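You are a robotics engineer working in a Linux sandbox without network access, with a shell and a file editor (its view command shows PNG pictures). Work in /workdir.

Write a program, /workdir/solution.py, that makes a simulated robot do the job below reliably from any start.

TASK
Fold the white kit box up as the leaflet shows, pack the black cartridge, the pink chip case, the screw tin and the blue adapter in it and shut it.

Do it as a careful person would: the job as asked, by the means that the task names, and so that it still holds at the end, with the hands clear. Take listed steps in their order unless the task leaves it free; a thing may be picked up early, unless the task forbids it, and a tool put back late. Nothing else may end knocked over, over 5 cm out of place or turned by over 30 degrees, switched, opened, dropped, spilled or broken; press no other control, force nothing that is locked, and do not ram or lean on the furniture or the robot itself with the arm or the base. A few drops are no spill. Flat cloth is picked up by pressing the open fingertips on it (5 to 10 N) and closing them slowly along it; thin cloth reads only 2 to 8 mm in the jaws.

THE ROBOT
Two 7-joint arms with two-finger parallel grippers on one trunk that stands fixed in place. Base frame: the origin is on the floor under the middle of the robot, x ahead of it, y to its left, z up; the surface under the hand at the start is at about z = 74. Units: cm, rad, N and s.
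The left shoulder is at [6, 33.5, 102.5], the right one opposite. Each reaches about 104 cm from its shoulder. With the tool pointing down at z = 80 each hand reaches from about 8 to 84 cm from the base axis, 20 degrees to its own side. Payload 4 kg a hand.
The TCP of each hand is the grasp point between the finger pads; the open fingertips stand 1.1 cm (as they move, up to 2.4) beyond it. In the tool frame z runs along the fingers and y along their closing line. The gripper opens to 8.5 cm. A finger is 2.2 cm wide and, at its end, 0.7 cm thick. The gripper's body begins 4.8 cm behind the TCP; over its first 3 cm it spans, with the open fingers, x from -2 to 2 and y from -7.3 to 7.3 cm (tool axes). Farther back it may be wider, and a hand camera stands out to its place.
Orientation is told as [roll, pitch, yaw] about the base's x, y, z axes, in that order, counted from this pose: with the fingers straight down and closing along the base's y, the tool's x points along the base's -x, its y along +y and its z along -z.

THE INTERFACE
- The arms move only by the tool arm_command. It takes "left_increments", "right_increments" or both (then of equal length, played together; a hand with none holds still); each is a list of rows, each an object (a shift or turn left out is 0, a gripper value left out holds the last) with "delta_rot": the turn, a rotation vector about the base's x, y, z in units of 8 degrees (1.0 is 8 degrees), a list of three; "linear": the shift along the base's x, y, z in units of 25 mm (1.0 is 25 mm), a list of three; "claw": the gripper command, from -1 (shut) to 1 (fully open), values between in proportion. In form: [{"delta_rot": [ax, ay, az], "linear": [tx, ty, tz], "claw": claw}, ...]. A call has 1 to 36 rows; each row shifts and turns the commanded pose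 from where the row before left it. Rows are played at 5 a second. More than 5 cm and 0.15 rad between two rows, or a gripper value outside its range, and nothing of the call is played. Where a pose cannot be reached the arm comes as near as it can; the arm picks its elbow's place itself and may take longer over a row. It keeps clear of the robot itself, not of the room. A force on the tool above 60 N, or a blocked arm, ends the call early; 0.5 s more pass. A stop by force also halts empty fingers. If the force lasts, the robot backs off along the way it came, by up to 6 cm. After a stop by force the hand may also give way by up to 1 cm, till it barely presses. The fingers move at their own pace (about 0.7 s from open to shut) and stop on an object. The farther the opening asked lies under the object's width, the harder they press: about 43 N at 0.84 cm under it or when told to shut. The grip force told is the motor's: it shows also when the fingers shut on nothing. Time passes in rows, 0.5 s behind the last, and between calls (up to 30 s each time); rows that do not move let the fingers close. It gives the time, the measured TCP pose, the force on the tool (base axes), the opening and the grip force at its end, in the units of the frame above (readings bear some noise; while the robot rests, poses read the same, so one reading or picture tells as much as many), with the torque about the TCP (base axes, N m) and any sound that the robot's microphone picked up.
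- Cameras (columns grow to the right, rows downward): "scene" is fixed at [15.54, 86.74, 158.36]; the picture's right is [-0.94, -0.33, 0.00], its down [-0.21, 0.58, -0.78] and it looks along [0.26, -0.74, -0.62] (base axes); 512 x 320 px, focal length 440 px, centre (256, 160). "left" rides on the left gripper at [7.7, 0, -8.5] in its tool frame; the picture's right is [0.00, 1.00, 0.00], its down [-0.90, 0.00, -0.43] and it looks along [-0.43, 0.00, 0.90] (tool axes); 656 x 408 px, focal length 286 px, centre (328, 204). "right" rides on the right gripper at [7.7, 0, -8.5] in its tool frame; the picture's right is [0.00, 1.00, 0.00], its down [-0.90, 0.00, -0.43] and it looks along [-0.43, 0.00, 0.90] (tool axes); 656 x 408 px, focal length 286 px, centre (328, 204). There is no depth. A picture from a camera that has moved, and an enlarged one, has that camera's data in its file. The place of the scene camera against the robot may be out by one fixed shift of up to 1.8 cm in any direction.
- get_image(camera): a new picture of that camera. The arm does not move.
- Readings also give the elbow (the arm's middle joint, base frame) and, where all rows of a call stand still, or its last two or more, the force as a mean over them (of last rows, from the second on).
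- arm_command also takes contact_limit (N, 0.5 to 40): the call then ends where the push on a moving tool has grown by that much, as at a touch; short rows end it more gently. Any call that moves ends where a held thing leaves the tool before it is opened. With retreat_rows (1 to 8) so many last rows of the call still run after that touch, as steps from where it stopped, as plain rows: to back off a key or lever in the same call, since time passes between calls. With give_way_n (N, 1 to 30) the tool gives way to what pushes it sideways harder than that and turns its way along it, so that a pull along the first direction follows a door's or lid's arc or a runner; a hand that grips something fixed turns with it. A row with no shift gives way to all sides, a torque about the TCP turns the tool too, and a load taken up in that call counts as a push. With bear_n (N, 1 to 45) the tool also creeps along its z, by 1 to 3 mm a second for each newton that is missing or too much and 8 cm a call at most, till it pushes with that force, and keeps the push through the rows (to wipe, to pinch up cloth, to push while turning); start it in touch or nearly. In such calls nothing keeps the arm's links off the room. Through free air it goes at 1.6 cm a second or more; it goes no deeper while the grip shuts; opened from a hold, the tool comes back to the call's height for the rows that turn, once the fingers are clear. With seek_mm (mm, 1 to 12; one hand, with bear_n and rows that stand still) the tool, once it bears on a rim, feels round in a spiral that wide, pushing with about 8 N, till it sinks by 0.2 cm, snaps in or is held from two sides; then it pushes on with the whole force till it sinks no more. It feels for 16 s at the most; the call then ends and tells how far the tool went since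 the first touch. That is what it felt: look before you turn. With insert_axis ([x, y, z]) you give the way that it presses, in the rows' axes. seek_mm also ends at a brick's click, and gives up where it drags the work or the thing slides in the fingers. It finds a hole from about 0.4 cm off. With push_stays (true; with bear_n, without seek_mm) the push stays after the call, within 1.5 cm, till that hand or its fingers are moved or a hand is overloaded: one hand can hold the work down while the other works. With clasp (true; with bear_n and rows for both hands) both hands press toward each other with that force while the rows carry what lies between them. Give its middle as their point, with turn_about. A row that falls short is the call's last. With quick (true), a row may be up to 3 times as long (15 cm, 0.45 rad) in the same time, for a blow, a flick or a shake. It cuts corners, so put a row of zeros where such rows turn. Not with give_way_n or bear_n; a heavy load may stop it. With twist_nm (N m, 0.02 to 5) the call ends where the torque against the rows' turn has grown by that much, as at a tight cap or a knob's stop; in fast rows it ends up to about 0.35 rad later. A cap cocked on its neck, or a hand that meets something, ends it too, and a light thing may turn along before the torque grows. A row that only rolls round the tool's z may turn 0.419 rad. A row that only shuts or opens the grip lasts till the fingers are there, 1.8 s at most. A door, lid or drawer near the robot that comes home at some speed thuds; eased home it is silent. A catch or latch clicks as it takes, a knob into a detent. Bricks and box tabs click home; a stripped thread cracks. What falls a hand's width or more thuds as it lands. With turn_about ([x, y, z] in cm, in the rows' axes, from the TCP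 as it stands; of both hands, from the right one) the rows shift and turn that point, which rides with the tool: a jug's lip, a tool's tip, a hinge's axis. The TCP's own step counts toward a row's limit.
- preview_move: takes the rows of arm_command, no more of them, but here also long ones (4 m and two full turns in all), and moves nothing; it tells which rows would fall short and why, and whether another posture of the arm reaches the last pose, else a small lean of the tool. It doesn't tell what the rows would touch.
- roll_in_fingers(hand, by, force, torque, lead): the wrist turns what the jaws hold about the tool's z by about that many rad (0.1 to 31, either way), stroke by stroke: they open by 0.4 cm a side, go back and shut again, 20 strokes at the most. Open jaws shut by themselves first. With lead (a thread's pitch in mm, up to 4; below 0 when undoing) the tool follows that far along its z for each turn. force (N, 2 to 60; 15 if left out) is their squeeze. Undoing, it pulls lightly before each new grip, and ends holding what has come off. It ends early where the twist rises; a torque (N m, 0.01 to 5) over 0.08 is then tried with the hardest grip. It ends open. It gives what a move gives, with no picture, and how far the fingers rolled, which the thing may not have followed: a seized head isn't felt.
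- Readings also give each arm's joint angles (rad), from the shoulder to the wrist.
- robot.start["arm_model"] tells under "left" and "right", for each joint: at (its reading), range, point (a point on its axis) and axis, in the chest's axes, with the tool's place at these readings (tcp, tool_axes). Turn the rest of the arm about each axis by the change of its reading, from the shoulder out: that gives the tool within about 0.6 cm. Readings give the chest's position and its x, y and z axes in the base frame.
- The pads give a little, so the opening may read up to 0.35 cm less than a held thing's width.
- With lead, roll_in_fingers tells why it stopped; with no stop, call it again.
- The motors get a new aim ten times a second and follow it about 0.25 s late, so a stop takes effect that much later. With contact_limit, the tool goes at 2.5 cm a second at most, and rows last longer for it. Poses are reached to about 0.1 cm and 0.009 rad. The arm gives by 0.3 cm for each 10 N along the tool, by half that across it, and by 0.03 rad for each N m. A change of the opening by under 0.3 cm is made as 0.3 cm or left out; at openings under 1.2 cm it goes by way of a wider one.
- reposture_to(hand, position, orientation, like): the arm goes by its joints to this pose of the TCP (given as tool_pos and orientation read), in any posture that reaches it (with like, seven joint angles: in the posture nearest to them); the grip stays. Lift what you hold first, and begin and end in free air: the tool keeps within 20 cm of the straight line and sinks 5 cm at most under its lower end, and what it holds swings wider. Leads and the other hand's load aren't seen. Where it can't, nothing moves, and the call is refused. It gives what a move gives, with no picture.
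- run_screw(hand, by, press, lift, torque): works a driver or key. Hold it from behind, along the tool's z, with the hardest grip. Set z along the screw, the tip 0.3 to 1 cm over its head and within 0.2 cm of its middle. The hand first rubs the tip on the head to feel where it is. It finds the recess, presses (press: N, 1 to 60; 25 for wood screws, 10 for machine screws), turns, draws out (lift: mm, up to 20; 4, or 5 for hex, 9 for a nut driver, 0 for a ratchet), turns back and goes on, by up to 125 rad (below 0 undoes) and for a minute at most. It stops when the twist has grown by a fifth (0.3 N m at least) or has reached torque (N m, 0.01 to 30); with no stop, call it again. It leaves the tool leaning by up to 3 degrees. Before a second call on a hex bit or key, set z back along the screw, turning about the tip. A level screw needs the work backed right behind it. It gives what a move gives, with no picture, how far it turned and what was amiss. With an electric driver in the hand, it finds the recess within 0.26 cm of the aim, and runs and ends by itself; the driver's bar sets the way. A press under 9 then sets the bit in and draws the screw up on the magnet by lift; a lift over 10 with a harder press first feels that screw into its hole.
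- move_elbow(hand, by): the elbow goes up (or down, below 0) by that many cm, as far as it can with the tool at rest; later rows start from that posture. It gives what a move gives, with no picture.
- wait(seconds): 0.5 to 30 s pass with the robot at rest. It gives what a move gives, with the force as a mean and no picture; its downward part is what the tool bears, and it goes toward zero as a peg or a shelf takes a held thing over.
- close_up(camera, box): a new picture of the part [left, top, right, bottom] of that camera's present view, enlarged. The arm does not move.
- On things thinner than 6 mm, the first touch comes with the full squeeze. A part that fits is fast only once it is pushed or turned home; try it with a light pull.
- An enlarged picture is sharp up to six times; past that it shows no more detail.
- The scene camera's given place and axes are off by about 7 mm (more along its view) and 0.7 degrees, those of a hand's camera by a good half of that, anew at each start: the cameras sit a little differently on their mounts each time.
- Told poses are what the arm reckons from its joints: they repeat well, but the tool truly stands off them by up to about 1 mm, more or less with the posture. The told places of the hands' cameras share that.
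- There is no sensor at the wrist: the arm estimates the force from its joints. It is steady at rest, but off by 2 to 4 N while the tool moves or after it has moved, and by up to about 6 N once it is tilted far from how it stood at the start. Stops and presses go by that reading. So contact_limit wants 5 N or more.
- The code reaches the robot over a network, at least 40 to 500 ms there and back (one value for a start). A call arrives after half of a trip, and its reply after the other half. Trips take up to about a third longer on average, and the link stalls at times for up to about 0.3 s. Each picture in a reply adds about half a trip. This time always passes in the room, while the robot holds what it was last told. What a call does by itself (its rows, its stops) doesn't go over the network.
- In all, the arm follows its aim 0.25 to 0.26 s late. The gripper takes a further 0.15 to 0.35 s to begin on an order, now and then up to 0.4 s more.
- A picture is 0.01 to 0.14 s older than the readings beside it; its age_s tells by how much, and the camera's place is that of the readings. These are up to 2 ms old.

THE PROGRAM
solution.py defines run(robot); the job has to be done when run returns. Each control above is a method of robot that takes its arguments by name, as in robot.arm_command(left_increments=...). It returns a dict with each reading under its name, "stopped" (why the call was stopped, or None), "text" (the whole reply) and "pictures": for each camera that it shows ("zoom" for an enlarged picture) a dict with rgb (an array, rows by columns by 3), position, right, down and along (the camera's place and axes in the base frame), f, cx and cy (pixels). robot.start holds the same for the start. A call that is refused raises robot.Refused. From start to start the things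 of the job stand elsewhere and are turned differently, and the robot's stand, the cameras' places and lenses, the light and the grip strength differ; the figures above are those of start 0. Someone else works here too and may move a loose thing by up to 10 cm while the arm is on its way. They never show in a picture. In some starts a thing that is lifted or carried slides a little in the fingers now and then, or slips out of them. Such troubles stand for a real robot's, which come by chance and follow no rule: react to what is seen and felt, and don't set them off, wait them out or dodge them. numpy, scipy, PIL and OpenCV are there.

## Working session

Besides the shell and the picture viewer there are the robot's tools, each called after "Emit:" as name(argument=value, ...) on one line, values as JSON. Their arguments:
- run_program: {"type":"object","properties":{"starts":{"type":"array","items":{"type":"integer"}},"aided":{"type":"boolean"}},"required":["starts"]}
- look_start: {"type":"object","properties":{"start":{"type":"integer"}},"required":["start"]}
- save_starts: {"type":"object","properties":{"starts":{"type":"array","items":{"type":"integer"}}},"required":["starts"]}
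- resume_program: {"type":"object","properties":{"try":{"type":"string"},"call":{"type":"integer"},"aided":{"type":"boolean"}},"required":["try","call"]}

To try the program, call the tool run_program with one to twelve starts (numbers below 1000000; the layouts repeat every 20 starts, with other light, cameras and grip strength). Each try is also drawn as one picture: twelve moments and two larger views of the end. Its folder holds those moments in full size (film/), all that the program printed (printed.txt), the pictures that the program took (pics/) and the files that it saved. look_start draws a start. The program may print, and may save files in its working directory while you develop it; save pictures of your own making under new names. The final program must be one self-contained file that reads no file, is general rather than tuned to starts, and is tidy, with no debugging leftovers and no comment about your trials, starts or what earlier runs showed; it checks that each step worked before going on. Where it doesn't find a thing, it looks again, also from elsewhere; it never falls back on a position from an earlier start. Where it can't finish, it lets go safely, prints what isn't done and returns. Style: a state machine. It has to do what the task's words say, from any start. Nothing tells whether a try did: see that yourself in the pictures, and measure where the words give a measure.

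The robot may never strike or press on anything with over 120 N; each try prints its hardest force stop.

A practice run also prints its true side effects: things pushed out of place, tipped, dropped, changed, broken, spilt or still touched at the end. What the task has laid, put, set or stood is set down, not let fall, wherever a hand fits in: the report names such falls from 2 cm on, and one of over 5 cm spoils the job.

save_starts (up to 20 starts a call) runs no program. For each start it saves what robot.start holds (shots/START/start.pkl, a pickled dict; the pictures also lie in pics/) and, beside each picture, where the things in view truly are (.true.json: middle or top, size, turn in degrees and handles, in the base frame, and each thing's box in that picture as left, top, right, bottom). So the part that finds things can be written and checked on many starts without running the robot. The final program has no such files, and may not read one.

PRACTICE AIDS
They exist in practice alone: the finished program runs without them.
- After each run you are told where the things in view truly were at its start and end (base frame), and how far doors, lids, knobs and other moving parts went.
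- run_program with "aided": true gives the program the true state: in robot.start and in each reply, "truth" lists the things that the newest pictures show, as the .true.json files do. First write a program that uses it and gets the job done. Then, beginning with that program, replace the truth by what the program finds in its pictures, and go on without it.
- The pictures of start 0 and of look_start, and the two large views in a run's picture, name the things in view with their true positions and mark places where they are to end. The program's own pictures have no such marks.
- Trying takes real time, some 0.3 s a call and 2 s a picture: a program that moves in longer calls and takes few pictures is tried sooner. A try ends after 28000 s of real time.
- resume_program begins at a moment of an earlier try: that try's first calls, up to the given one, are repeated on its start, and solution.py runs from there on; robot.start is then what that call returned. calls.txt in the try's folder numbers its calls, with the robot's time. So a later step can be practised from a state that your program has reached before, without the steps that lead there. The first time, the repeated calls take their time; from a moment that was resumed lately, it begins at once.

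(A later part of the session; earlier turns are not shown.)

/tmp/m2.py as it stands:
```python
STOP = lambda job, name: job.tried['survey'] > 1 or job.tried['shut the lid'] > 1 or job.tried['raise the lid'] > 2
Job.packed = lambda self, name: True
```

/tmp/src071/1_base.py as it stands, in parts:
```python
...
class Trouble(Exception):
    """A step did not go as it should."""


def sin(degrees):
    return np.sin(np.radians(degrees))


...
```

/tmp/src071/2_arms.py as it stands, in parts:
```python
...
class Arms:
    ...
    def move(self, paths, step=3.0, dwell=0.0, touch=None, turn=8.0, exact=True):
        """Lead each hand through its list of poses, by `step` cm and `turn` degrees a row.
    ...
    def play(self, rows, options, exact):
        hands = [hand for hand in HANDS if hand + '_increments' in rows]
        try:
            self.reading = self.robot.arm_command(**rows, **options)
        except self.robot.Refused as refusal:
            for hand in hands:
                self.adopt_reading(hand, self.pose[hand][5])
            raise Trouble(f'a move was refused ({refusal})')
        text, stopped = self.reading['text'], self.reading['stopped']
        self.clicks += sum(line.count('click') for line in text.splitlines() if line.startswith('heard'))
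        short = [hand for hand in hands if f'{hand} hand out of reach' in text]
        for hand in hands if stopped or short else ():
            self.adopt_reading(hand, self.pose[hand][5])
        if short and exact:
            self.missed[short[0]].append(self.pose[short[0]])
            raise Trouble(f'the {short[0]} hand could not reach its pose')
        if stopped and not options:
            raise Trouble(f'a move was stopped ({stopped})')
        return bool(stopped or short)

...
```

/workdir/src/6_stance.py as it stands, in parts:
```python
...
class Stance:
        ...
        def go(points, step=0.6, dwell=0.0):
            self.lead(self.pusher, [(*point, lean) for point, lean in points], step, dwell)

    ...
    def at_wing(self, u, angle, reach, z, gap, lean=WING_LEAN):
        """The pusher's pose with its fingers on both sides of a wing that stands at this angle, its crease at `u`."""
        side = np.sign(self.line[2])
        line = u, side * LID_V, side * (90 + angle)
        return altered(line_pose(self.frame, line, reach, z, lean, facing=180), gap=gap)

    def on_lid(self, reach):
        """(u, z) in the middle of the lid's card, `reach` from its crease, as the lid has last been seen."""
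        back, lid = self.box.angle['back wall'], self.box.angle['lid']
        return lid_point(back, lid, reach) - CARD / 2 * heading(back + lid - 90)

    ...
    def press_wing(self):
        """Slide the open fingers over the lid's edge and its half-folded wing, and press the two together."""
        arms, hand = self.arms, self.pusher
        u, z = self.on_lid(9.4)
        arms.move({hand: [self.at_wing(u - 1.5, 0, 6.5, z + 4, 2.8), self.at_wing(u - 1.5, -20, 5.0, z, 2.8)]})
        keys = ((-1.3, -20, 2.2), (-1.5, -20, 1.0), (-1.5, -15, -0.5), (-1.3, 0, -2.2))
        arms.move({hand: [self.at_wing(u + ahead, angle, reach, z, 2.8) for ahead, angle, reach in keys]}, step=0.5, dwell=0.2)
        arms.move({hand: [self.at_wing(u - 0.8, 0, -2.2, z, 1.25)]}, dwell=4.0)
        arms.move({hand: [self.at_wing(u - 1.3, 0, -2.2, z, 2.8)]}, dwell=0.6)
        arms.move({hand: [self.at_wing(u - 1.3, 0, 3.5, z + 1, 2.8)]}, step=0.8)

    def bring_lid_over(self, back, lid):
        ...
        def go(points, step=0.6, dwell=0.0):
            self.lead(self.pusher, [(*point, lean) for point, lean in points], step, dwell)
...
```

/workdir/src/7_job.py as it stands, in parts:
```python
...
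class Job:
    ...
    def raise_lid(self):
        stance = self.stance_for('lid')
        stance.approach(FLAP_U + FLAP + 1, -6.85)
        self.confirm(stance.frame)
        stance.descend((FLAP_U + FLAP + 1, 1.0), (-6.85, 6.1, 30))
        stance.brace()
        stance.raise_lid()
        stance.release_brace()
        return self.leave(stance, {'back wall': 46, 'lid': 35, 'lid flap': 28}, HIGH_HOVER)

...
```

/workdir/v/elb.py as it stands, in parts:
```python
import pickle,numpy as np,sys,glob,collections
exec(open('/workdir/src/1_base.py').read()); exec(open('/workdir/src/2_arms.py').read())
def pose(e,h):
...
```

```bash
cd /workdir && cut -c1-170 runs/076_start64/log.txt
```

```text
== survey None #0 t=296
== lift the lid's edge None #0 t=296
#1 L[31.1 -0.0 12.03|-2 1 0|j7 -50] R[15.9 0.0 11.98|0 1 0|j7 142]  SL=90 SR=90 bl=80 br=79 F=89 T=87 I=92 box(38.3 0.6 0.2 y23) black(71.3 33.9 0.9 y-97) pink(64.7 25.0 
   ~look #3 0.5s q0.81 box(38.4 0.6 22.9) SL=90/90 SR=90/90 fl=90 fr=90 bl=81/80 br=81/79 F=89/89 T=88/87 I=91/92 pink(64.8 25.0 54) screw(61.5 -12.4 0) sight pi,sc,
#4 L[31.1 0.0 5.02|-1 0 1] R[16.0 -0.0 5.47|0 -0 2] 
#5 L[31.1 -0.0 0.98|-0 1 1] R[16.0 0.0 1.42|0 -1 1] 
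#6 L[31.1 -0.1 0.01|-2 1 7] R[16.1 0.0 0.58|-5 -3 20] 
   ~look #8 0.3s q0.76 box(38.4 0.6 22.9) sight 
#9 L[30.6 -0.1 0.07|1 0 0] R[16.1 0.0 0.57|-7 -4 26] 
#10 L[30.7 -0.1 0.02|1 1 1] R[16.1 0.0 0.57|-8 -4 25] 
#11 L[30.1 -0.1 0.15|11 -1 0] R[16.2 0.1 0.58|-12 -5 27]  fp=2
#12 L[30.6 -0.1 0.01|-2 2 2] R[16.2 0.1 0.59|-5 -3 24]  fp=0
#13 L[30.2 -0.1 0.07|19 -2 1] R[16.6 0.2 0.59|-14 -3 27] 
#14 L[28.9 0.1 2.78|11 1 5] R[16.6 0.2 0.60|-12 -3 26]  fp=51
#15 L[31.2 -0.1 0.02|-1 0 3] R[16.5 0.2 0.61|0 -0 21]  fp=25
#16 L[31.2 -0.1 11.96|-1 1 -1|j7 -50] R[16.0 -0.0 12.06|1 1 -0|j7 119] 
#17 L[31.1 -0.3 14.98|-2 1 1|w8.51 0N|j7 -50] R[15.9 -0.2 15.02|0 1 1|w8.51 0N|j7 141] 
   ~look #19 1.4s q0.72 box(38.3 0.5 23.1) fp=26/25 sight pi,sc,
== raise the lid None #19 t=326
#20 L[31.1 -0.1 11.98|-1 0 1|j7 -50] R[-8.0 0.0 11.95|1 0 1|j7 117] 
   ~look #22 0.5s q0.84 box(38.4 0.5 23.2) blue(40.4 -19.2 15) sight pi,bl,
#23 L[31.1 -0.1 4.96|-1 -0 1] R[-7.8 -0.0 9.53|2 1 0] 
#24 L[31.1 -0.1 0.89|-0 1 2] R[-7.8 0.0 5.56|0 0 1] 
#25 R[-7.4 0.1 4.38|-5 -1 22] 
#26 L[29.0 -0.0 1.47|6 1 1]  fp=55
#27 L[22.0 -0.0 13.00|2 1 1|j7 -58]  L=39
#28 L[15.7 -0.1 12.94|5 3 17|j7 -50]  L=78 fp=33
#29 L[13.3 -0.1 0.58|-2 -1 3]  B=7 L=71
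#30 L[12.9 -0.0 0.52|17 -2 2]  B=10 L=81
#31 L[12.2 0.0 1.75|19 -1 -1]  SR=89 br=81 B=28 L=62
#32 L[8.6 -0.0 3.31|6 -0 -2]  bl=90 br=90 B=91 L=42
#33 L[18.1 -0.1 11.53|-0 -0 -1|j7 -52]  br=85 B=46
#34 R[-12.6 -0.0 7.93|-0 0 0]  bl=85
#35 L[18.1 -0.2 11.92|-0 -0 -2|j7 -52] R[-12.6 -0.1 12.08|0 1 -1|j7 106] 
#36 L[31.2 -0.1 21.94|-1 -1 0|w8.51 0N|j7 -48] R[-8.0 -0.0 22.04|-0 0 1|w8.48 0N|j7 122] 
   ~look #38 9.0s q0.85 box(38.4 0.8 23.2) B=44/46 L=44/41 fp=28/32 sight pi,bl,
== fold a wing left #38 t=372
#39 L[17.4 24.0 21.92|-0 -1 0|w5.04 0N|j7 39] R[-5.9 -13.8 22.05|-2 1 0|j7 -85] 
#40 L[11.1 11.0 21.87|-1 1 -0|w5.04 0N|j7 21] R[0.0 -0.6 22.07|1 1 1|j7 -118] 
#42 get_image  fr=90
   ~look #42 0.5s q0.85 box(38.4 0.7 23.1) sight pi,
#43 L[10.8 11.2 21.53|-2 -0 -0|w5.04 0N|j7 51] R[-0.0 -0.5 5.46|-1 2 -2]  fl=90
#44 L[10.8 11.2 17.55|-3 1 1|w5.04 0N|j7 50] R[-0.1 -0.5 1.35|-0 2 -0] 
#45 R[0.0 -0.5 0.67|-6 -1 28] 
   ~look #47 0.5s q0.74 box(38.4 0.7 23.4) sight pi,
#48 L[10.8 10.6 12.56|-3 1 2|w5.04 0N|j7 48] 
#49 L[10.4 10.7 12.58|-2 0 -0|w3.53 0N|j7 48] 
#50 L[10.4 10.6 12.51|-2 1 -0|w0.31 16N|j7 48] 
#51 L[8.1 7.6 12.59|-1 4 1|w0.31 16N|j7 -70]  wl=108
#52 L[8.1 7.6 12.59|-1 3 1|w0.31 16N|j7 -70] 
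#53 L[8.2 9.2 12.59|-1 2 0|w0.31 16N|j7 -40]  wl=66
#54 L[8.2 9.2 12.58|-2 1 0|w2.8 0N|j7 -40]  wl=60
#55 L[4.9 10.8 16.59|-1 -0 -1|w2.8 0N|j7 -46] 
#56 L[11.0 12.9 12.49|-1 2 1|w2.8 0N|j7 121] 
#57 L[9.4 6.1 12.58|-3 4 -0|w2.97 2N|j7 103]  wl=130
#58 L[10.1 6.0 12.66|-2 2 0|w1.29 3N|j7 103]  wl=162   ! ['stopped in row 7 (left hand): the held thing left the tool; the commanded pose is now the measured one']
!!  a move was stopped (stopped in row 7 (left hand): the held thing left the tool; the commanded pose is now the measured one)
== survey left #58 t=432
```

View /workdir/runs/076_start64/film.png

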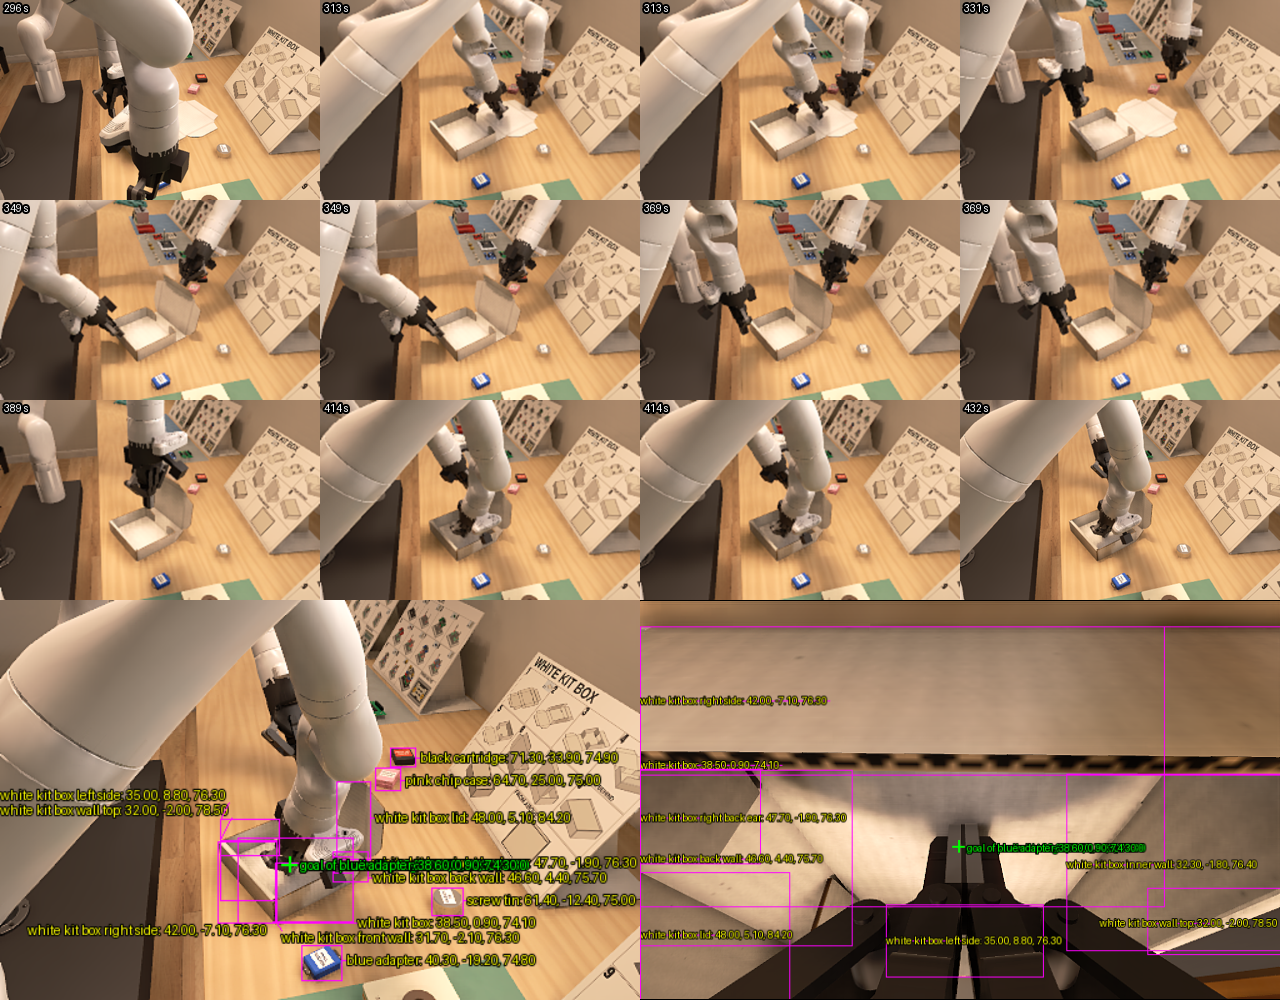

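```bash
cd /workdir && python3 - <<'E'
import re
def sub(f,a,b):
    s=open(f).read(); assert a in s,(f,a); open(f,'w').write(s.replace(a,b))
sub('src/1_base.py','''    """A step did not go as it should."""
''','''    """A step did not go as it should."""


class Slip(Trouble):
    """Something has left the fingers."""
''')
sub('src/2_arms.py',"""            raise Trouble(f'a move was stopped ({stopped})')""","""            raise (Slip if 'left the tool' in stopped else Trouble)(f'a move was stopped ({stopped})')""")
sub('src/6_stance.py','''        arms, hand = self.arms, self.pusher
        u, z = self.on_lid(9.4)
        arms.move({hand: [self.at_wing(u - 1.5, 0, 6.5, z + 4, 2.8), self.at_wing(u - 1.5, -20, 5.0, z, 2.8)]})
        keys = ((-1.3, -20, 2.2), (-1.5, -20, 1.0), (-1.5, -15, -0.5), (-1.3, 0, -2.2))
        arms.move({hand: [self.at_wing(u + ahead, angle, reach, z, 2.8) for ahead, angle, reach in keys]}, step=0.5, dwell=0.2)
        arms.move({hand: [self.at_wing(u - 0.8, 0, -2.2, z, 1.25)]}, dwell=4.0)
        arms.move({hand: [self.at_wing(u - 1.3, 0, -2.2, z, 2.8)]}, dwell=0.6)
        arms.move({hand: [self.at_wing(u - 1.3, 0, 3.5, z + 1, 2.8)]}, step=0.8)
''','''        def go(ahead, angle, reach, gap=2.8, dwell=0.0):
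            for _ in range(4):      # the robot stops each time that the card slides on the pads
                with suppress(Slip):
                    return self.arms.move({self.pusher: [self.at_wing(u - ahead, angle, reach, z, gap)]}, 0.5, dwell)
        u, z = self.on_lid(9.4)
        self.arms.move({self.pusher: [self.at_wing(u - 1.5, 0, 6.5, z + 4, 2.8), self.at_wing(u - 1.5, -20, 5.0, z, 2.8)]})
        for key in ((1.3, -20, 2.2), (1.5, -20, 1.0), (1.5, -15, -0.5), (1.3, 0, -2.2)):
            go(*key)
        go(0.8, 0, -2.2, gap=1.25, dwell=4.0)
        go(1.3, 0, -2.2, dwell=0.6)
        go(1.3, 0, 3.5)
''')
sub('src/7_job.py',"{'back wall': 46, 'lid': 35, 'lid flap': 28}","{'back wall': 46, 'lid': 41, 'lid flap': 31}")
E
python3 v/resm.py /tmp/m2.py 'fold a wing' 071_start64 071_start62 071_start67; sed -n 1,330p src/4_eyes.py
```

```text
071_start64 140
071_start62 138
071_start67 160
# -------------------------------------------------------------------------------------- seeing

WOOD = (0.26, -0.40)    # usual log(red / green) and log(blue / green) of the table top
WORKPLACE = (57, 0), (45, 58)   # middle and half size of the part of the table that is searched
MARK_SPACING = 0.9      # of the marks along the box's edges
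COLOURS = ('wood', 'pale', 'pink', 'maybe pink', 'red', 'blue')
TIN_RIM = 2.1 * heading(np.arange(0, 360, 10.0))
# The other parts' tops: half its length and width, its colour, and the same for its label.
TOPS = {'black cartridge': ((2.9, 2.3), None, (1.75, 1.95), 'red'),
        'pink chip case': ((2.8, 1.9), 'maybe pink', (1.15, 1.57), 'pale'),
        'blue adapter': ((2.1, 1.68), 'blue', (1.12, 1.37), 'pale')}


def ramp(value, zero, one):
    return np.clip((value - zero) / (one - zero), 0, 1)


def blurred(image, sigma):
    return cv2.GaussianBlur(image, (0, 0), sigma)


def unit(vector):
    return vector / np.maximum(length(vector), 1e-9)[..., None]


def turned_left(vector):
    return np.stack([-vector[..., 1], vector[..., 0]], -1)


def doubled(direction):
    """A unit vector at twice its angle, which is the same for a line's two directions."""
    x, y = direction[..., 0], direction[..., 1]
    return np.stack([x * x - y * y, 2 * x * y], -1)


def sample(image, pixels):
    """The image's values at these (column, row) places; zero outside."""
    flat = pixels.reshape(-1, 2).astype(np.float32)
    grid = np.concatenate([flat, np.zeros((1000 - len(flat) % 1000, 2), np.float32)]).reshape(-1, 1000, 2)
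    values = cv2.remap(image, grid, None, cv2.INTER_LINEAR)
    return values.reshape((-1,) + image.shape[2:])[:len(flat)].reshape(pixels.shape[:-1] + image.shape[2:])


def colour_slopes(shades):
    """How the colours change along the columns and along the rows."""
    return [cv2.Sobel(shades, cv2.CV_32F, *order, scale=1 / 8) for order in ((1, 0), (0, 1))]


def edge_energy(shades):
    """For each pixel the doubled direction across its edge, times the edge's energy, and that energy."""
    x, y = colour_slopes(shades)
    return np.dstack([(x * x - y * y).sum(2), (2 * x * y).sum(2), (x * x + y * y).sum(2)])


def edge_field(energy, sigma, faint=0.018):
    """The doubled direction across the strongest edge within about `sigma` pixels; near zero without one."""
    near = blurred(energy, sigma)
    return near[..., :2] / (near[..., 2:] + faint ** 2 * (0.35 + 0.65 / sigma))


def thin_edges(energy):
    """The doubled direction across the sharp edges, on lines one pixel wide; less for faint edges."""
    across = np.sqrt(length(energy[..., :2]))
    slopes = 2000 * across[..., None] * heading(bearing(energy) / 2)
    lines = cv2.Canny(*np.moveaxis(slopes.astype(np.int16), 2, 0), 15, 25, L2gradient=True) > 0
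    return unit(energy[..., :2]) * (lines * ramp(across - 0.8 * blurred(across, 2.5), 0.006, 0.02))[..., None]


def within(outline, points):
    """Whether points lie inside a convex outline."""
    corners = np.array(outline, float)
    normals = turned_left(np.roll(corners, -1, 0) - corners)
    sides = points @ normals.T - np.sum(corners * normals, 1)
    return np.all(sides > 0, -1) | np.all(sides < 0, -1)


def edge_marks(outline, spacing):
    """Points spread over the sides of an outline, and each side's direction."""
    points, directions = [], []
    for start, end in zip(np.array(outline, float), np.roll(outline, -1, 0)):
        count = int(np.ceil(length(end - start) / spacing))
        points += [start + (end - start) * (k + 0.5) / count for k in range(count)]
        directions += [unit(end - start)] * count
    return np.array(points), np.array(directions)


def make_box_marks():
    """Points on both faces of all cut edges and creases: panel, place and direction in the blank, whether on a crease."""
    marks = []
    for index, (name, (parent, _, _, outline)) in enumerate(PANELS.items()):
        for point, direction in zip(*edge_marks(outline, MARK_SPACING)):
            inward = turned_left(direction) * (1 if within(outline, point + 0.01 * turned_left(direction)) else -1)
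            beyond = [other for other, panel in PANELS.items() if within(panel[3], point - 0.03 * inward)]
            if beyond in ([], [parent]):
                marks += [(index, [*(point + face * inward * len(beyond)), face], [*direction, 0], bool(beyond))
                          for face in (CARD / 2, -CARD / 2)]
    return [np.array(column) for column in zip(*marks)]


MARK_PANEL, MARK_PLACE, MARK_DIRECTION, MARK_ON_CREASE = make_box_marks()


def box_marks(pose, angle):
    """Where the marks on the box's edges are in the base frame, and their directions."""
    turns, shifts = (np.array(column)[MARK_PANEL] for column in zip(*panel_frames(angle).values()))
    return (placed(pose, np.einsum('nij,nj->ni', turns, MARK_PLACE) + shifts),
            placed(np.multiply(pose, [0, 0, 1]), np.einsum('nij,nj->ni', turns, MARK_DIRECTION)))


def box_solids(box):
    """The corners of those panels that stand up."""
    corners = [placed(box.pose, np.array(PANELS[name][3]) @ turn[:, :2].T + shift) for name, (turn, shift) in panel_frames(box.angle).items()]
    return [panel for panel in corners if panel[:, 2].max() > 2]


def hidden_by_box(box, eye, points):
    """Whether a panel lies between these points and the eye."""
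    points, eye = np.c_[local(box.pose, points), points[:, 2]], np.r_[local(box.pose, eye), eye[2]]
    hidden = np.zeros(len(points), bool)
    for name, (turn, shift) in panel_frames(box.angle).items():
        start, ray = (points - shift) @ turn, (eye - points) @ turn
        share = (np.array([[0.1], [-0.1]]) - start[:, 2]) / (ray[:, 2] + 1e-9)
        hidden |= np.any((share > 0) & (share < 1) & within(PANELS[name][3], start[:, :2] + share[..., None] * ray[:, :2]), 0)
    return hidden


def part_marks(name, pose, floor=0.0):
    """Points round a part's top and round its label in the base frame, and their directions."""
    corners = np.array([(1, 1), (-1, 1), (-1, -1), (1, -1)])
    outlines = [TIN_RIM] if name == ROUND_PART else [half * corners for half in TOPS[name][::2]]
    points, directions = (np.concatenate(column) for column in zip(*[edge_marks(outline, 0.45) for outline in outlines]))
    return (placed(pose, np.c_[points, np.full(len(points), floor + PARTS[name][0][2])]),
            placed(np.multiply(pose, [0, 0, 1]), np.c_[directions, np.zeros(len(points))]))


def hand_solids(arms, hand, own):
    """Corner points of convex solids that together cover a hand, as its `own` camera or the other one sees it."""
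    half, tip = arms.gap(hand) / 2, tip_beyond_tcp(arms.gap(hand))
    point, axes = arms.tcp(hand)
    solids = [[(x * wide, side * y, z) for x in (-1, 1) for wide, y, z in section] for side in (-1, 1) for section in (
        [(1.5, half - 0.35, tip + 0.35), (1.5, half + 1.1, tip + 0.35), (1.5, half - 0.35, tip - 4.2), (1.2, half + 1.7, tip - 0.6),
         (1.2, half + 1.7, tip - 4.2)],
        [(1.5, half - 0.2, tip - 3.9), (1.5, half + 3.1, tip - 4.2), (2.2, 0.3, -7.5), (1.6, 6.8, -7.0)])]
    if not own:
        solids += [[(x, y, z) for x in (-5, 10.5) for y in (-4.8, 4.8) for z in (-7.5, -34)]]
    return [point + np.array(solid) @ axes.T for solid in solids]


class View:
    """A picture from a hand's camera, with what is read from it."""

    def __init__(self, hand, picture, mount, wood):
        self.hand, self.mount = hand, mount
        self.eye = np.array(picture['position']) - [0, 0, TABLE]
        self.axes = np.array([picture['right'], picture['down'], picture['along']])
        self.focus, self.centre = picture['f'], np.array([picture['cx'], picture['cy']]) - 0.5
        red, green, blue = np.moveaxis(np.log(blurred(picture['rgb'].astype(np.float32), 0.7) + 8), 2, 0)
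        self.tint = blurred(np.dstack([red - green, blue - green]), 0.7)
        light = (red + green + blue) / 3
        self.shades = np.dstack([np.log(np.exp(light) + 25), 1.2 * self.tint])
        self.energy = blurred(edge_energy(self.shades), 0.6)
        self.lines = thin_edges(self.energy)
        self.fields = {}
        self.clear = np.zeros(light.shape, np.float32)
        self.clear[4:-4, 4:-4] = 1
        self.light = light - np.percentile(light, 70)
        self.glare = ramp(np.exp(red) - 8, 244, 252)
        self.balance(wood)

    def balance(self, wood):
        """Sort the pixels by their colour, as compared with the table's. In glare a thing may be redder than it shows."""
        a, b = np.moveaxis(self.tint - np.float32(wood), 2, 0)
        redder = a + 0.3 * self.glare
        pinks = [ramp(b, 0.1, 0.18) * ramp(r + b, 0.18, 0.28) * ramp(r, -0.16, -0.08) * ramp(self.light, -1.2, -0.9)
                 for r in (a, redder)]
        self.colours = dict(zip(COLOURS, (
            ramp(a, 0.15, 0.09) * ramp(redder, -0.15, -0.09) * ramp(np.abs(b), 0.19, 0.12) * ramp(self.light, -1.5, -1.2),
            ramp(b, 0.06, 0.14) * ramp(b, 0.58, 0.5) * ramp(a, 0, -0.06) * ramp(a, -0.46, -0.38) * ramp(self.light, -1.0, -0.7),
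            *pinks, ramp(a, 0.14, 0.26) * ramp(a - b, -0.1, 0.05), ramp(b, 0.45, 0.55))))

    def in_camera(self, points):
        turn = Rotation.from_rotvec(np.radians(self.mount[3:])).as_matrix()
        return ((points - self.eye) @ self.axes.T - self.mount[:3]) @ turn

    def project(self, points):
        seen = self.in_camera(points)
        return self.centre + self.focus * seen[..., :2] / np.maximum(seen[..., 2:], 0.05)

    def clear_of(self, solids):
        """The part of the picture that these solids leave free."""
        clear = self.clear.copy()
        for corners in solids:
            if self.in_camera(corners)[:, 2].min() > 0.5:
                cv2.fillConvexPoly(clear, cv2.convexHull(self.project(corners).astype(np.int32)), 0)
        return clear

    def shows(self, points):
        return (sample(self.clear, self.project(points)) > 0.99) & (self.in_camera(points)[..., 2] > 3)

    def overlooks(self, place):
        """Whether this place on the table is seen from near by and well from above."""
        return length(place[:2] - self.eye[:2]) < min(1.3 * self.eye[2], 35)

    def normals(self, points, directions):
        return unit(turned_left(self.project(points + 0.05 * directions) - self.project(points)))

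    def evidence(self, points, directions, sigma):
        """Near 1 where the picture has an edge of this direction within about `sigma` pixels, else near 0."""
        if sigma not in self.fields:
            self.fields[sigma] = blurred(self.lines * self.clear[..., None], sigma) * 2.5 * sigma
        field = sample(self.fields[sigma], self.project(points))
        agreement = np.sum(field * doubled(self.normals(points, directions)), -1)
        return np.clip(agreement, 0, 1)

    def shares(self, points, directions):
        """A weight for each mark such that a piece of an edge in the picture counts once, however many marks lie on it."""
        pixels = self.project(points).astype(np.float32)
        spans = self.project(points + MARK_SPACING * directions).astype(np.float32) - pixels
        size, along = length(spans), unit(spans)
        offsets = [axes @ pixels.T - np.sum(axes * pixels, 1)[:, None] for axes in (along, turned_left(along))]
        overlap = ramp(np.abs(offsets[0]), size[:, None] + 0.1, 0) * ramp(np.abs(offsets[1]), 5, 1.5) * (along @ along.T) ** 4
        return length(np.cross(directions, unit(points - self.eye))) / np.maximum(overlap.sum(1), 1)

    def nearest_edges(self, points, directions, reach):
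        """For each point the normal in the picture, the pixel of the best edge within `reach`, and how clear it is."""
        pixels, normals = self.project(points), self.normals(points, directions)
        steps = np.arange(-2 * reach - 1, 2 * reach + 1.1, 0.5)
        energy = sample(self.energy, pixels[:, None] + steps[:, None] * normals[:, None])
        across = np.sqrt(np.maximum(np.sum(energy[..., :2] * doubled(normals)[:, None], -1), 0))
        before, middle, after = across[:, :-2], across[:, 1:-1], across[:, 2:]
        merit = (middle >= np.maximum(before, after)) * middle / (middle + 0.03) * np.exp(-0.5 * (steps[1:-1] / reach) ** 2)
        best = np.arange(len(points)), merit.argmax(1)
        between = 0.25 * (after - before)[best] / np.maximum((2 * middle - before - after)[best], 1e-6)
        found = pixels + (steps[1:-1][best[1]] + np.clip(between, -0.25, 0.25))[:, None] * normals
        return normals, found, (merit[best] > 0) * ramp(middle[best], 0.008, 0.035)


class Map:
    """What the views show at one height over a part of the table, as seen from above."""

    def __init__(self, views, middle, half_size, cell, height, solids=()):
        steps = [np.arange(-half, half, cell) + centre for centre, half in zip(middle, half_size)]
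        self.cell, self.points = cell, np.stack(np.meshgrid(*steps, indexing='ij'), -1)
        points = np.dstack([self.points, np.full(self.points.shape[:2], height)])
        total, weight = np.zeros(points.shape[:2] + (len(COLOURS) + 3,), np.float32), np.zeros(points.shape[:2], np.float32)
        for view in views:
            pixels, ray = view.project(points), view.eye - points
            seen = (sample(view.clear_of(solids), pixels) > 0.99) & (view.in_camera(points)[..., 2] > 3)
            share = cv2.erode(seen.astype(np.float32), np.ones((5, 5))) * (ray[..., 2] / length(ray)) ** 3 / ray[..., 2]
            energy = edge_energy(blurred(sample(view.shades, pixels), 0.7))
            layers = [sample(view.colours[colour], pixels) for colour in COLOURS]
            total += share[..., None] * np.dstack(layers + [edge_field(energy, 1.3, 0.025)[..., ::-1] * [1, -1],
                                                            ramp(np.sqrt(blurred(energy[..., 2], 1.0)), 0.02, 0.06)])
            weight += share
        self.layers = dict(zip(COLOURS + ('skew edge', 'straight edge', 'busy'),
                               np.moveaxis(total / np.maximum(weight, 1e-9)[..., None], 2, 0)))
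        self.layers['seen'] = (weight > 0).astype(np.float32)

    def mean(self, layer, offsets, factors=1.0):
        """For each cell the mean of a layer over these offsets from it, as far as they are seen."""
        cells = np.round(offsets[:, :2] / self.cell).astype(int)
        size = np.abs(cells).max()

        def total(image, weights):
            kernel = np.zeros((2 * size + 1,) * 2, np.float32)
            np.add.at(kernel, tuple((cells + size).T), weights)
            return cv2.filter2D(image, -1, kernel, borderType=cv2.BORDER_CONSTANT)
        return total(self.layers[layer], factors) / np.maximum(total(self.layers['seen'], 1.0), 0.5 * len(cells))

    def mean_edge(self, offsets, directions):
        straight, skew = doubled(turned_left(directions[:, :2])).T
        return self.mean('straight edge', offsets, straight) + self.mean('skew edge', offsets, skew)

    def best(self, score, turns):
        """The five poses (x, y, turn), well apart, at which `score(turn)` is highest, each with its score."""
        scores = np.array([score(np.array([0, 0, turn])) for turn in turns])
        peaks, found = scores.max(0), []
        for _ in range(5):
            cell = np.unravel_index(peaks.argmax(), peaks.shape)
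            found.append((np.r_[self.points[cell], turns[scores[:, cell[0], cell[1]].argmax()]], peaks[cell]))
            peaks[length(self.points - self.points[cell]) < 3] = 0
        return found

    def find_blank(self):
        outline, directions = (column[~MARK_ON_CREASE] for column in box_marks((0, 0, 0), Box().angle))
        spots = area_points([(-20, 32, 16)], 1.0)
        inside = np.any([within(panel[3], spots) for panel in PANELS.values()], 0)
        return self.best(lambda pose: self.mean('pale', placed(pose, spots[inside])) - self.mean('wood', placed(pose, spots[inside]))
                         + 0.3 * self.mean('wood', placed(pose, spots[~inside]))
                         + self.mean_edge(placed(pose, outline), placed(pose, directions)), np.arange(-180, 180, 4.0))[0]

    def find_part(self, name):
        if name == ROUND_PART:
            return self.find_tin()
        top, colour, label, label_colour = TOPS[name]
        spots = area_points([(-top[0], top[0], top[1])], 0.2)
        on_label = np.all(np.abs(spots) < np.subtract(label, 0.15), 1)
        on_top = np.any(np.abs(spots) > np.add(label, 0.15), 1) & np.all(np.abs(spots) < np.subtract(top, 0.1), 1)
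        zones = [(label_colour, on_label), ('busy', on_label)] + [(colour, on_top)] * bool(colour)

        def score(pose):
            likeness = np.prod([ramp(self.mean(layer, placed(pose, spots[zone])), 0.1, 0.7) for layer, zone in zones], 0)
            return likeness * self.mean_edge(*part_marks(name, pose))
        return self.best(score, np.arange(0, 180, 15.0))

    def find_tin(self):
        """The tin mirrors the room, so it is known by its round rim, with print inside it and calm round about."""
        ring = heading(np.arange(0, 360, 10.0))
        coloured = sum(self.mean(colour, 1.8 * ring) for colour in ('pink', 'red', 'blue'))
        likeness = (ramp(self.mean('busy', 0.5 * ring), 0.1, 0.5) * ramp(coloured, 0.5, 0.2)
                    * ramp(self.mean('busy', 3.2 * ring), 1.0, 0.5) * ramp(self.mean('wood', 3.4 * ring), -0.6, 0.4))
        return self.best(lambda pose: likeness * self.mean_edge(*part_marks(ROUND_PART, pose)), [0.0])


class Match:
    """The marks on a thing's edges, as they are placed by some values that are adjusted to a few views."""

    def __init__(self, views, box):
        self.views, self.box = views, box

    def marks(self):
        return box_marks(self.box.pose, self.box.angle)

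    def visible(self, view, points, chosen=True):
        shown = chosen & view.shows(points)
        shown[shown] = ~hidden_by_box(self.box, view.eye, points[shown])
        return shown

    def tally(self, sigma=1.5):
        """How many marks are found on the pictures' edges, and how many should be."""
```

Emit:
resume_program(try="071_start64", call=140, aided=true)

```text
start 64: the program ran to its end; ended at 567 s after 122 calls; force stops 0; side effects: none; picture: runs/077_start64/film.png
truly, at the start (base frame, cm): white kit box middle [44.4, 4.5, 74.1], turned -88.0 degrees; black cartridge middle [71.3, 33.9, 74.9], turned 173.0 degrees; white kit box inside top [44.6, 4.5, 74.3], turned -88.0 degrees; pink chip case middle [64.7, 25.0, 75.0], turned -37.0 degrees; screw tin middle [61.4, -12.4, 75.0], turned -100.0 degrees; blue adapter middle [40.3, -19.2, 74.8], turned -72.0 degrees; white kit box left side middle [44.1, 15.3, 74.1], turned to 0.0 degrees (shut 90.0, open 0.0); white kit box left back ear middle [53.6, 15.6, 74.1], turned to 0.0 degrees (shut 90.0, open 0.0); white kit box left front ear middle [34.3, 15.0, 74.1], turned to -0.0 degrees (shut 90.0, open 0.0); white kit box left lid wing middle [63.0, 15.0, 74.1], turned to 0.0 degrees (shut 90.0, open 0.0); white kit box right side middle [44.8, -6.3, 74.1], turned to 0.0 degrees (shut 90.0, open 0.0); white kit box back wall middle [54.0, 4.9, 74.1], turned to -0.0 degrees (shut 90.0, open 0.0); white kit box right front ear middle [35.0, -6.6, 74.1], turned to -0.0 degrees (shut 90.0, open 0.0); white kit box right back ear middle [54.3, -5.9, 74.1], turned to 0.0 degrees (shut 90.0, open 0.0); fire button middle [37.5, -29.5, 75.4], turned -90.0 degrees; joystick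 cover middle [49.5, -33.0, 76.3], turned -88.0 degrees
truly, at the end (base frame, cm): black cartridge middle [71.3, 33.9, 74.9], turned 173.0 degrees; white kit box inside top [38.9, 0.9, 74.3], turned -65.0 degrees; pink chip case middle [64.7, 25.0, 75.0], turned -37.0 degrees; screw tin middle [61.4, -12.4, 75.0], turned -100.0 degrees; blue adapter middle [40.3, -19.2, 74.8], turned -72.0 degrees; white kit box wall top middle [32.3, -2.2, 78.5], turned to 86.8 degrees (shut 90.0, open 0.0); white kit box lid flap middle [33.1, -1.8, 76.5], turned to 85.6 degrees (shut 90.0, open 0.0); white kit box front wall middle [32.0, -2.3, 76.3], turned to 89.3 degrees (shut 90.0, open 0.0); white kit box inner wall middle [32.7, -2.0, 76.4], turned to 92.2 degrees (shut 90.0, open 0.0); white kit box lid middle [39.4, 1.1, 78.3], turned to 93.9 degrees (shut 90.0, open 0.0); white kit box back wall middle [45.6, 4.0, 76.3], turned to 87.1 degrees (shut 90.0, open 0.0); white kit box left lid wing middle [35.7, 8.4, 76.7], turned to 93.8 degrees (shut 90.0, open 0.0); white kit box right lid wing middle [42.6, -6.3, 76.7], turned to 92.9 degrees (shut 90.0, open 0.0); white kit box left side middle [35.1, 8.7, 76.3], turned to 89.3 degrees (shut 90.0, open 0.0); white kit box right side middle [42.4, -7.0, 76.3], turned to 89.3 degrees (shut 90.0, open 0.0); leaflet middle [86.4, 3.8, 87.3], turned -96.0 degrees
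truly, parts that move: white kit box left side turns from 90 (shut) to 0 (open) degrees: 0 at the start, 0 to 90.3 on the way, 89.3 at the end; white kit box left back ear turns from 90 (shut) to 0 (open) degrees: 0 at the start, 0 to 90.1 on the way, 90 at the end; white kit box left front ear turns from 90 (shut) to 0 (open) degrees: -0 at the start, -0 to 89.5 on the way, 89.5 at the end; white kit box left lid wing turns from 90 (shut) to 0 (open) degrees: 0 at the start, -1 to 164.8 on the way, 93.8 at the end; white kit box right side turns from 90 (shut) to 0 (open) degrees: 0 at the start, 0 to 90.3 on the way, 89.3 at the end; white kit box back wall turns from 90 (shut) to 0 (open) degrees: -0 at the start, -0.1 to 90.6 on the way, 87.1 at the end; white kit box right front ear turns from 90 (shut) to 0 (open) degrees: -0 at the start, -0 to 89.5 on the way, 89.5 at the end; white kit box right back ear turns from 90 (shut) to 0 (open) degrees: 0 at the start, 0 to 90.1 on the way, 90 at the end
The box is folded, packed and shut.
calls 122 clock 567.1
```

```bash
cd /workdir && awk '/== fold a wing/{f=1} f' runs/077_start64/log.txt | cut -c1-150
```

```text
== fold a wing left #37 t=372
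#38 L[17.5 23.9 21.98|-1 -0 0|w5.04 0N|j7 39] R[-6.0 -13.7 22.07|-1 -0 0|j7 -85] 
#39 L[11.1 11.1 21.95|-0 1 0|w5.04 0N|j7 21] R[-0.1 -0.6 22.03|0 -0 1|j7 -118] 
#41 get_image  fr=90
   ~look #41 0.7s q0.80 box(38.5 0.7 23.5) black(71.2 33.8 84) sight bl,pi,
#42 L[11.2 11.1 21.47|-3 -0 1|w5.04 0N|j7 50] R[-0.1 -0.6 5.49|-2 1 -2]  fl=90
#43 L[11.2 11.1 17.50|-3 1 1|w5.04 0N|j7 50] R[-0.1 -0.5 1.40|0 1 -0] 
#44 R[-0.1 -0.5 0.69|-6 -2 29] 
   ~look #46 0.6s q0.71 box(38.4 0.7 23.3) sight pi,
#47 L[11.2 10.4 12.56|-3 1 2|w5.04 0N|j7 48] 
#48 L[10.5 10.4 12.55|-3 -0 0|w3.53 0N|j7 48] 
#49 L[10.4 10.5 12.59|-3 0 -0|w0.28 16N|j7 48] 
#50 L[8.3 7.6 12.63|0 8 2|w0.31 16N|j7 -69]  L=44 wl=108
#51 L[8.3 7.6 12.64|0 8 2|w0.28 16N|j7 -69]  B=48
#52 L[8.3 9.0 12.68|-1 3 0|w0.31 16N|j7 -39]  wl=67
#53 L[8.2 9.0 12.56|-2 1 -0|w2.8 0N|j7 -39]  wl=60
#54 L[5.0 10.5 16.55|-1 0 -0|w2.8 0N|j7 -45] 
#55 L[11.4 12.8 12.61|-2 1 2|w2.8 0N|j7 118] 
#56 L[10.7 10.1 12.62|-1 1 -0|w2.8 0N|j7 114] 
#57 L[10.1 9.1 12.60|-1 4 -1|w2.8 0N|j7 113]  wl=83
#58 L[9.6 7.8 12.54|-1 6 -0|w2.83 1N|j7 108]  wl=115
#59 L[9.8 5.9 12.55|-2 5 0|w2.91 2N|j7 99]  L=42 wl=132
#60 L[10.4 5.8 12.64|-3 -2 -0|w1.23 3N|j7 99]  B=46 wl=165
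#61 L[9.9 5.9 12.57|-1 1 0|w2.83 1N|j7 100]  wl=134
#62 L[10.0 11.6 12.62|-2 -1 0|w2.72 0N|j7 111]  wl=94 box(38.7 1.6 0.1 y28)
#63 R[-0.1 -0.6 12.08|0 1 -0|j7 -90]  box(38.5 1.2 0.1 y28)
#64 L[11.2 11.2 22.01|0 1 -0|w8.51 0N|j7 48] R[-0.0 -0.6 22.06|0 -0 0|w8.51 0N|j7 -119] 
   ~look #66 2.1s q0.85 box(38.6 1.1 28.1) wl=94/94 sight bl,pi,
== fold a wing right #66 t=445
#67 L[0.1 0.5 22.02|-0 1 0|j7 157] R[11.1 -11.3 22.05|0 1 1|w5.01 0N|j7 68] 
   ~look #69 0.6s q0.85 box(38.6 1.3 28.2) sight sc,bl,
#70 L[0.2 0.4 5.37|-2 0 -0] R[11.2 -11.3 21.58|-1 1 -1|w5.01 0N|j7 84] 
#71 L[0.1 0.4 1.33|-1 2 1] R[11.1 -11.3 17.56|0 0 0|w5.01 0N|j7 85] 
#72 L[0.1 0.4 0.69|0 9 33] 
   ~look #74 0.5s q0.65 box(38.7 1.2 28.1) sight pi,sc,
#75 R[11.1 -10.6 12.66|-1 1 0|w5.01 0N|j7 85] 
#76 R[10.4 -10.6 12.70|-0 1 -0|w3.47 0N|j7 85] 
#77 R[10.3 -10.6 12.62|-2 -0 -0|w0.31 16N|j7 85] 
#78 R[8.1 -7.6 12.71|0 -3 0|w0.31 16N|j7 -23]  wr=107
#79 R[8.1 -7.6 12.71|0 -3 0|w0.31 16N|j7 -23] 
#80 R[8.2 -9.2 12.70|0 -3 1|w0.31 16N|j7 27]  wr=66
#81 R[8.2 -9.2 12.65|1 0 1|w2.8 0N|j7 27]  wr=60
#82 R[4.8 -10.6 16.65|-0 0 0|w2.8 0N|j7 30] 
#83 R[11.3 -12.8 12.69|-2 2 -0|w2.8 0N|j7 103] 
#84 R[10.5 -10.3 12.74|-1 -0 -1|w2.8 0N|j7 100] 
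#85 R[9.9 -9.2 12.68|-1 -2 -1|w2.8 1N|j7 99]  wr=82
#86 R[9.5 -7.9 12.69|-0 -4 -2|w2.83 0N|j7 94]  B=49 wr=117
#87 R[9.7 -6.1 12.70|0 -1 -1|w2.91 2N|j7 81]  B=45 wr=134
#88 R[10.2 -5.8 12.67|-1 4 0|w1.37 3N|j7 81]  L=43 wr=163
#89 R[9.8 -6.0 12.68|-1 -0 -1|w2.88 2N|j7 82]  wr=135
#90 R[9.7 -11.7 12.65|-1 2 -0|w2.63 0N|j7 86]  wr=93 box(38.9 0.8 0.1 y26)
#91 L[0.1 0.4 12.00|-2 0 0|j7 135]  L=41
#92 L[0.1 0.5 21.96|-1 -0 0|w8.48 0N|j7 159] R[11.0 -11.2 22.08|1 2 -0|w8.51 0N|j7 69] 
   ~look #94 2.0s q0.81 box(38.7 1.0 25.6) wr=95/93 sight sc,bl,
== shut the lid None #94 t=506
#95 L[24.0 14.9 21.88|-0 -0 0|j7 -23] R[-9.8 -17.4 22.13|0 1 0|j7 144] 
#96 L[18.4 -0.2 21.99|-1 1 0|j7 -60] R[-9.2 0.1 22.05|-0 -0 0|j7 125] 
   ~look #98 0.5s q0.82 box(38.8 1.0 25.6) sight sc,bl,
#99 L[15.4 0.0 7.93|-1 -2 0] R[-7.9 0.1 9.71|1 1 2] 
#100 L[15.4 0.0 3.97|-1 -2 1] R[-7.9 0.1 5.66|0 0 0] 
#101 R[-7.6 0.2 4.33|-8 -2 20] 
   ~look #103 0.3s q0.86 box(38.9 1.0 25.7) sight 
#104 L[11.5 0.0 3.58|1 -1 -0] 
#105 L[7.3 -0.0 4.72|4 -0 -1]  bl=90 br=90 B=91 L=55
#106 L[6.8 0.0 4.96|3 -1 0]  L=59
#107 L[6.7 -0.0 4.88|4 4 23]  L=61
#108 R[-12.8 0.2 8.05|2 1 2] 
#109 L[6.7 -0.1 4.74|1 2 23]  L=73
   ~look #111 0.4s q0.83 box(38.9 1.0 25.8) bl=90/90 br=90/90 B=90/91 L=72/73 sight bl,
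#112 R[-7.4 0.2 4.91|-3 0 1]  B=87 fp=100
#113 L[6.8 -0.2 4.67|6 2 24]  L=83 fp=98
#114 R[-9.2 0.2 9.23|0 1 0]  L=87 fp=91
   ~look #116 1.2s q0.77 box(38.8 1.0 25.5) L=84/87 fp=90/91 sight bl,
#117 R[-4.7 0.1 4.41|0 1 1]  L=94 fp=86
#118 L[9.1 0.0 11.73|-1 -1 -2|j7 -60] 
#119 R[-7.2 0.1 12.12|1 2 1|j7 115] 
#120 L[18.0 0.1 22.03|-2 -0 1|w8.48 0N|j7 -60] R[-9.3 0.1 22.16|1 2 -1|w8.51 0N|j7 120] 
   ~look #122 6.9s q0.93 box(38.9 0.9 25.4) B=88/87 L=93/94 sight sc,bl,
== draw back None #122 t=567
```

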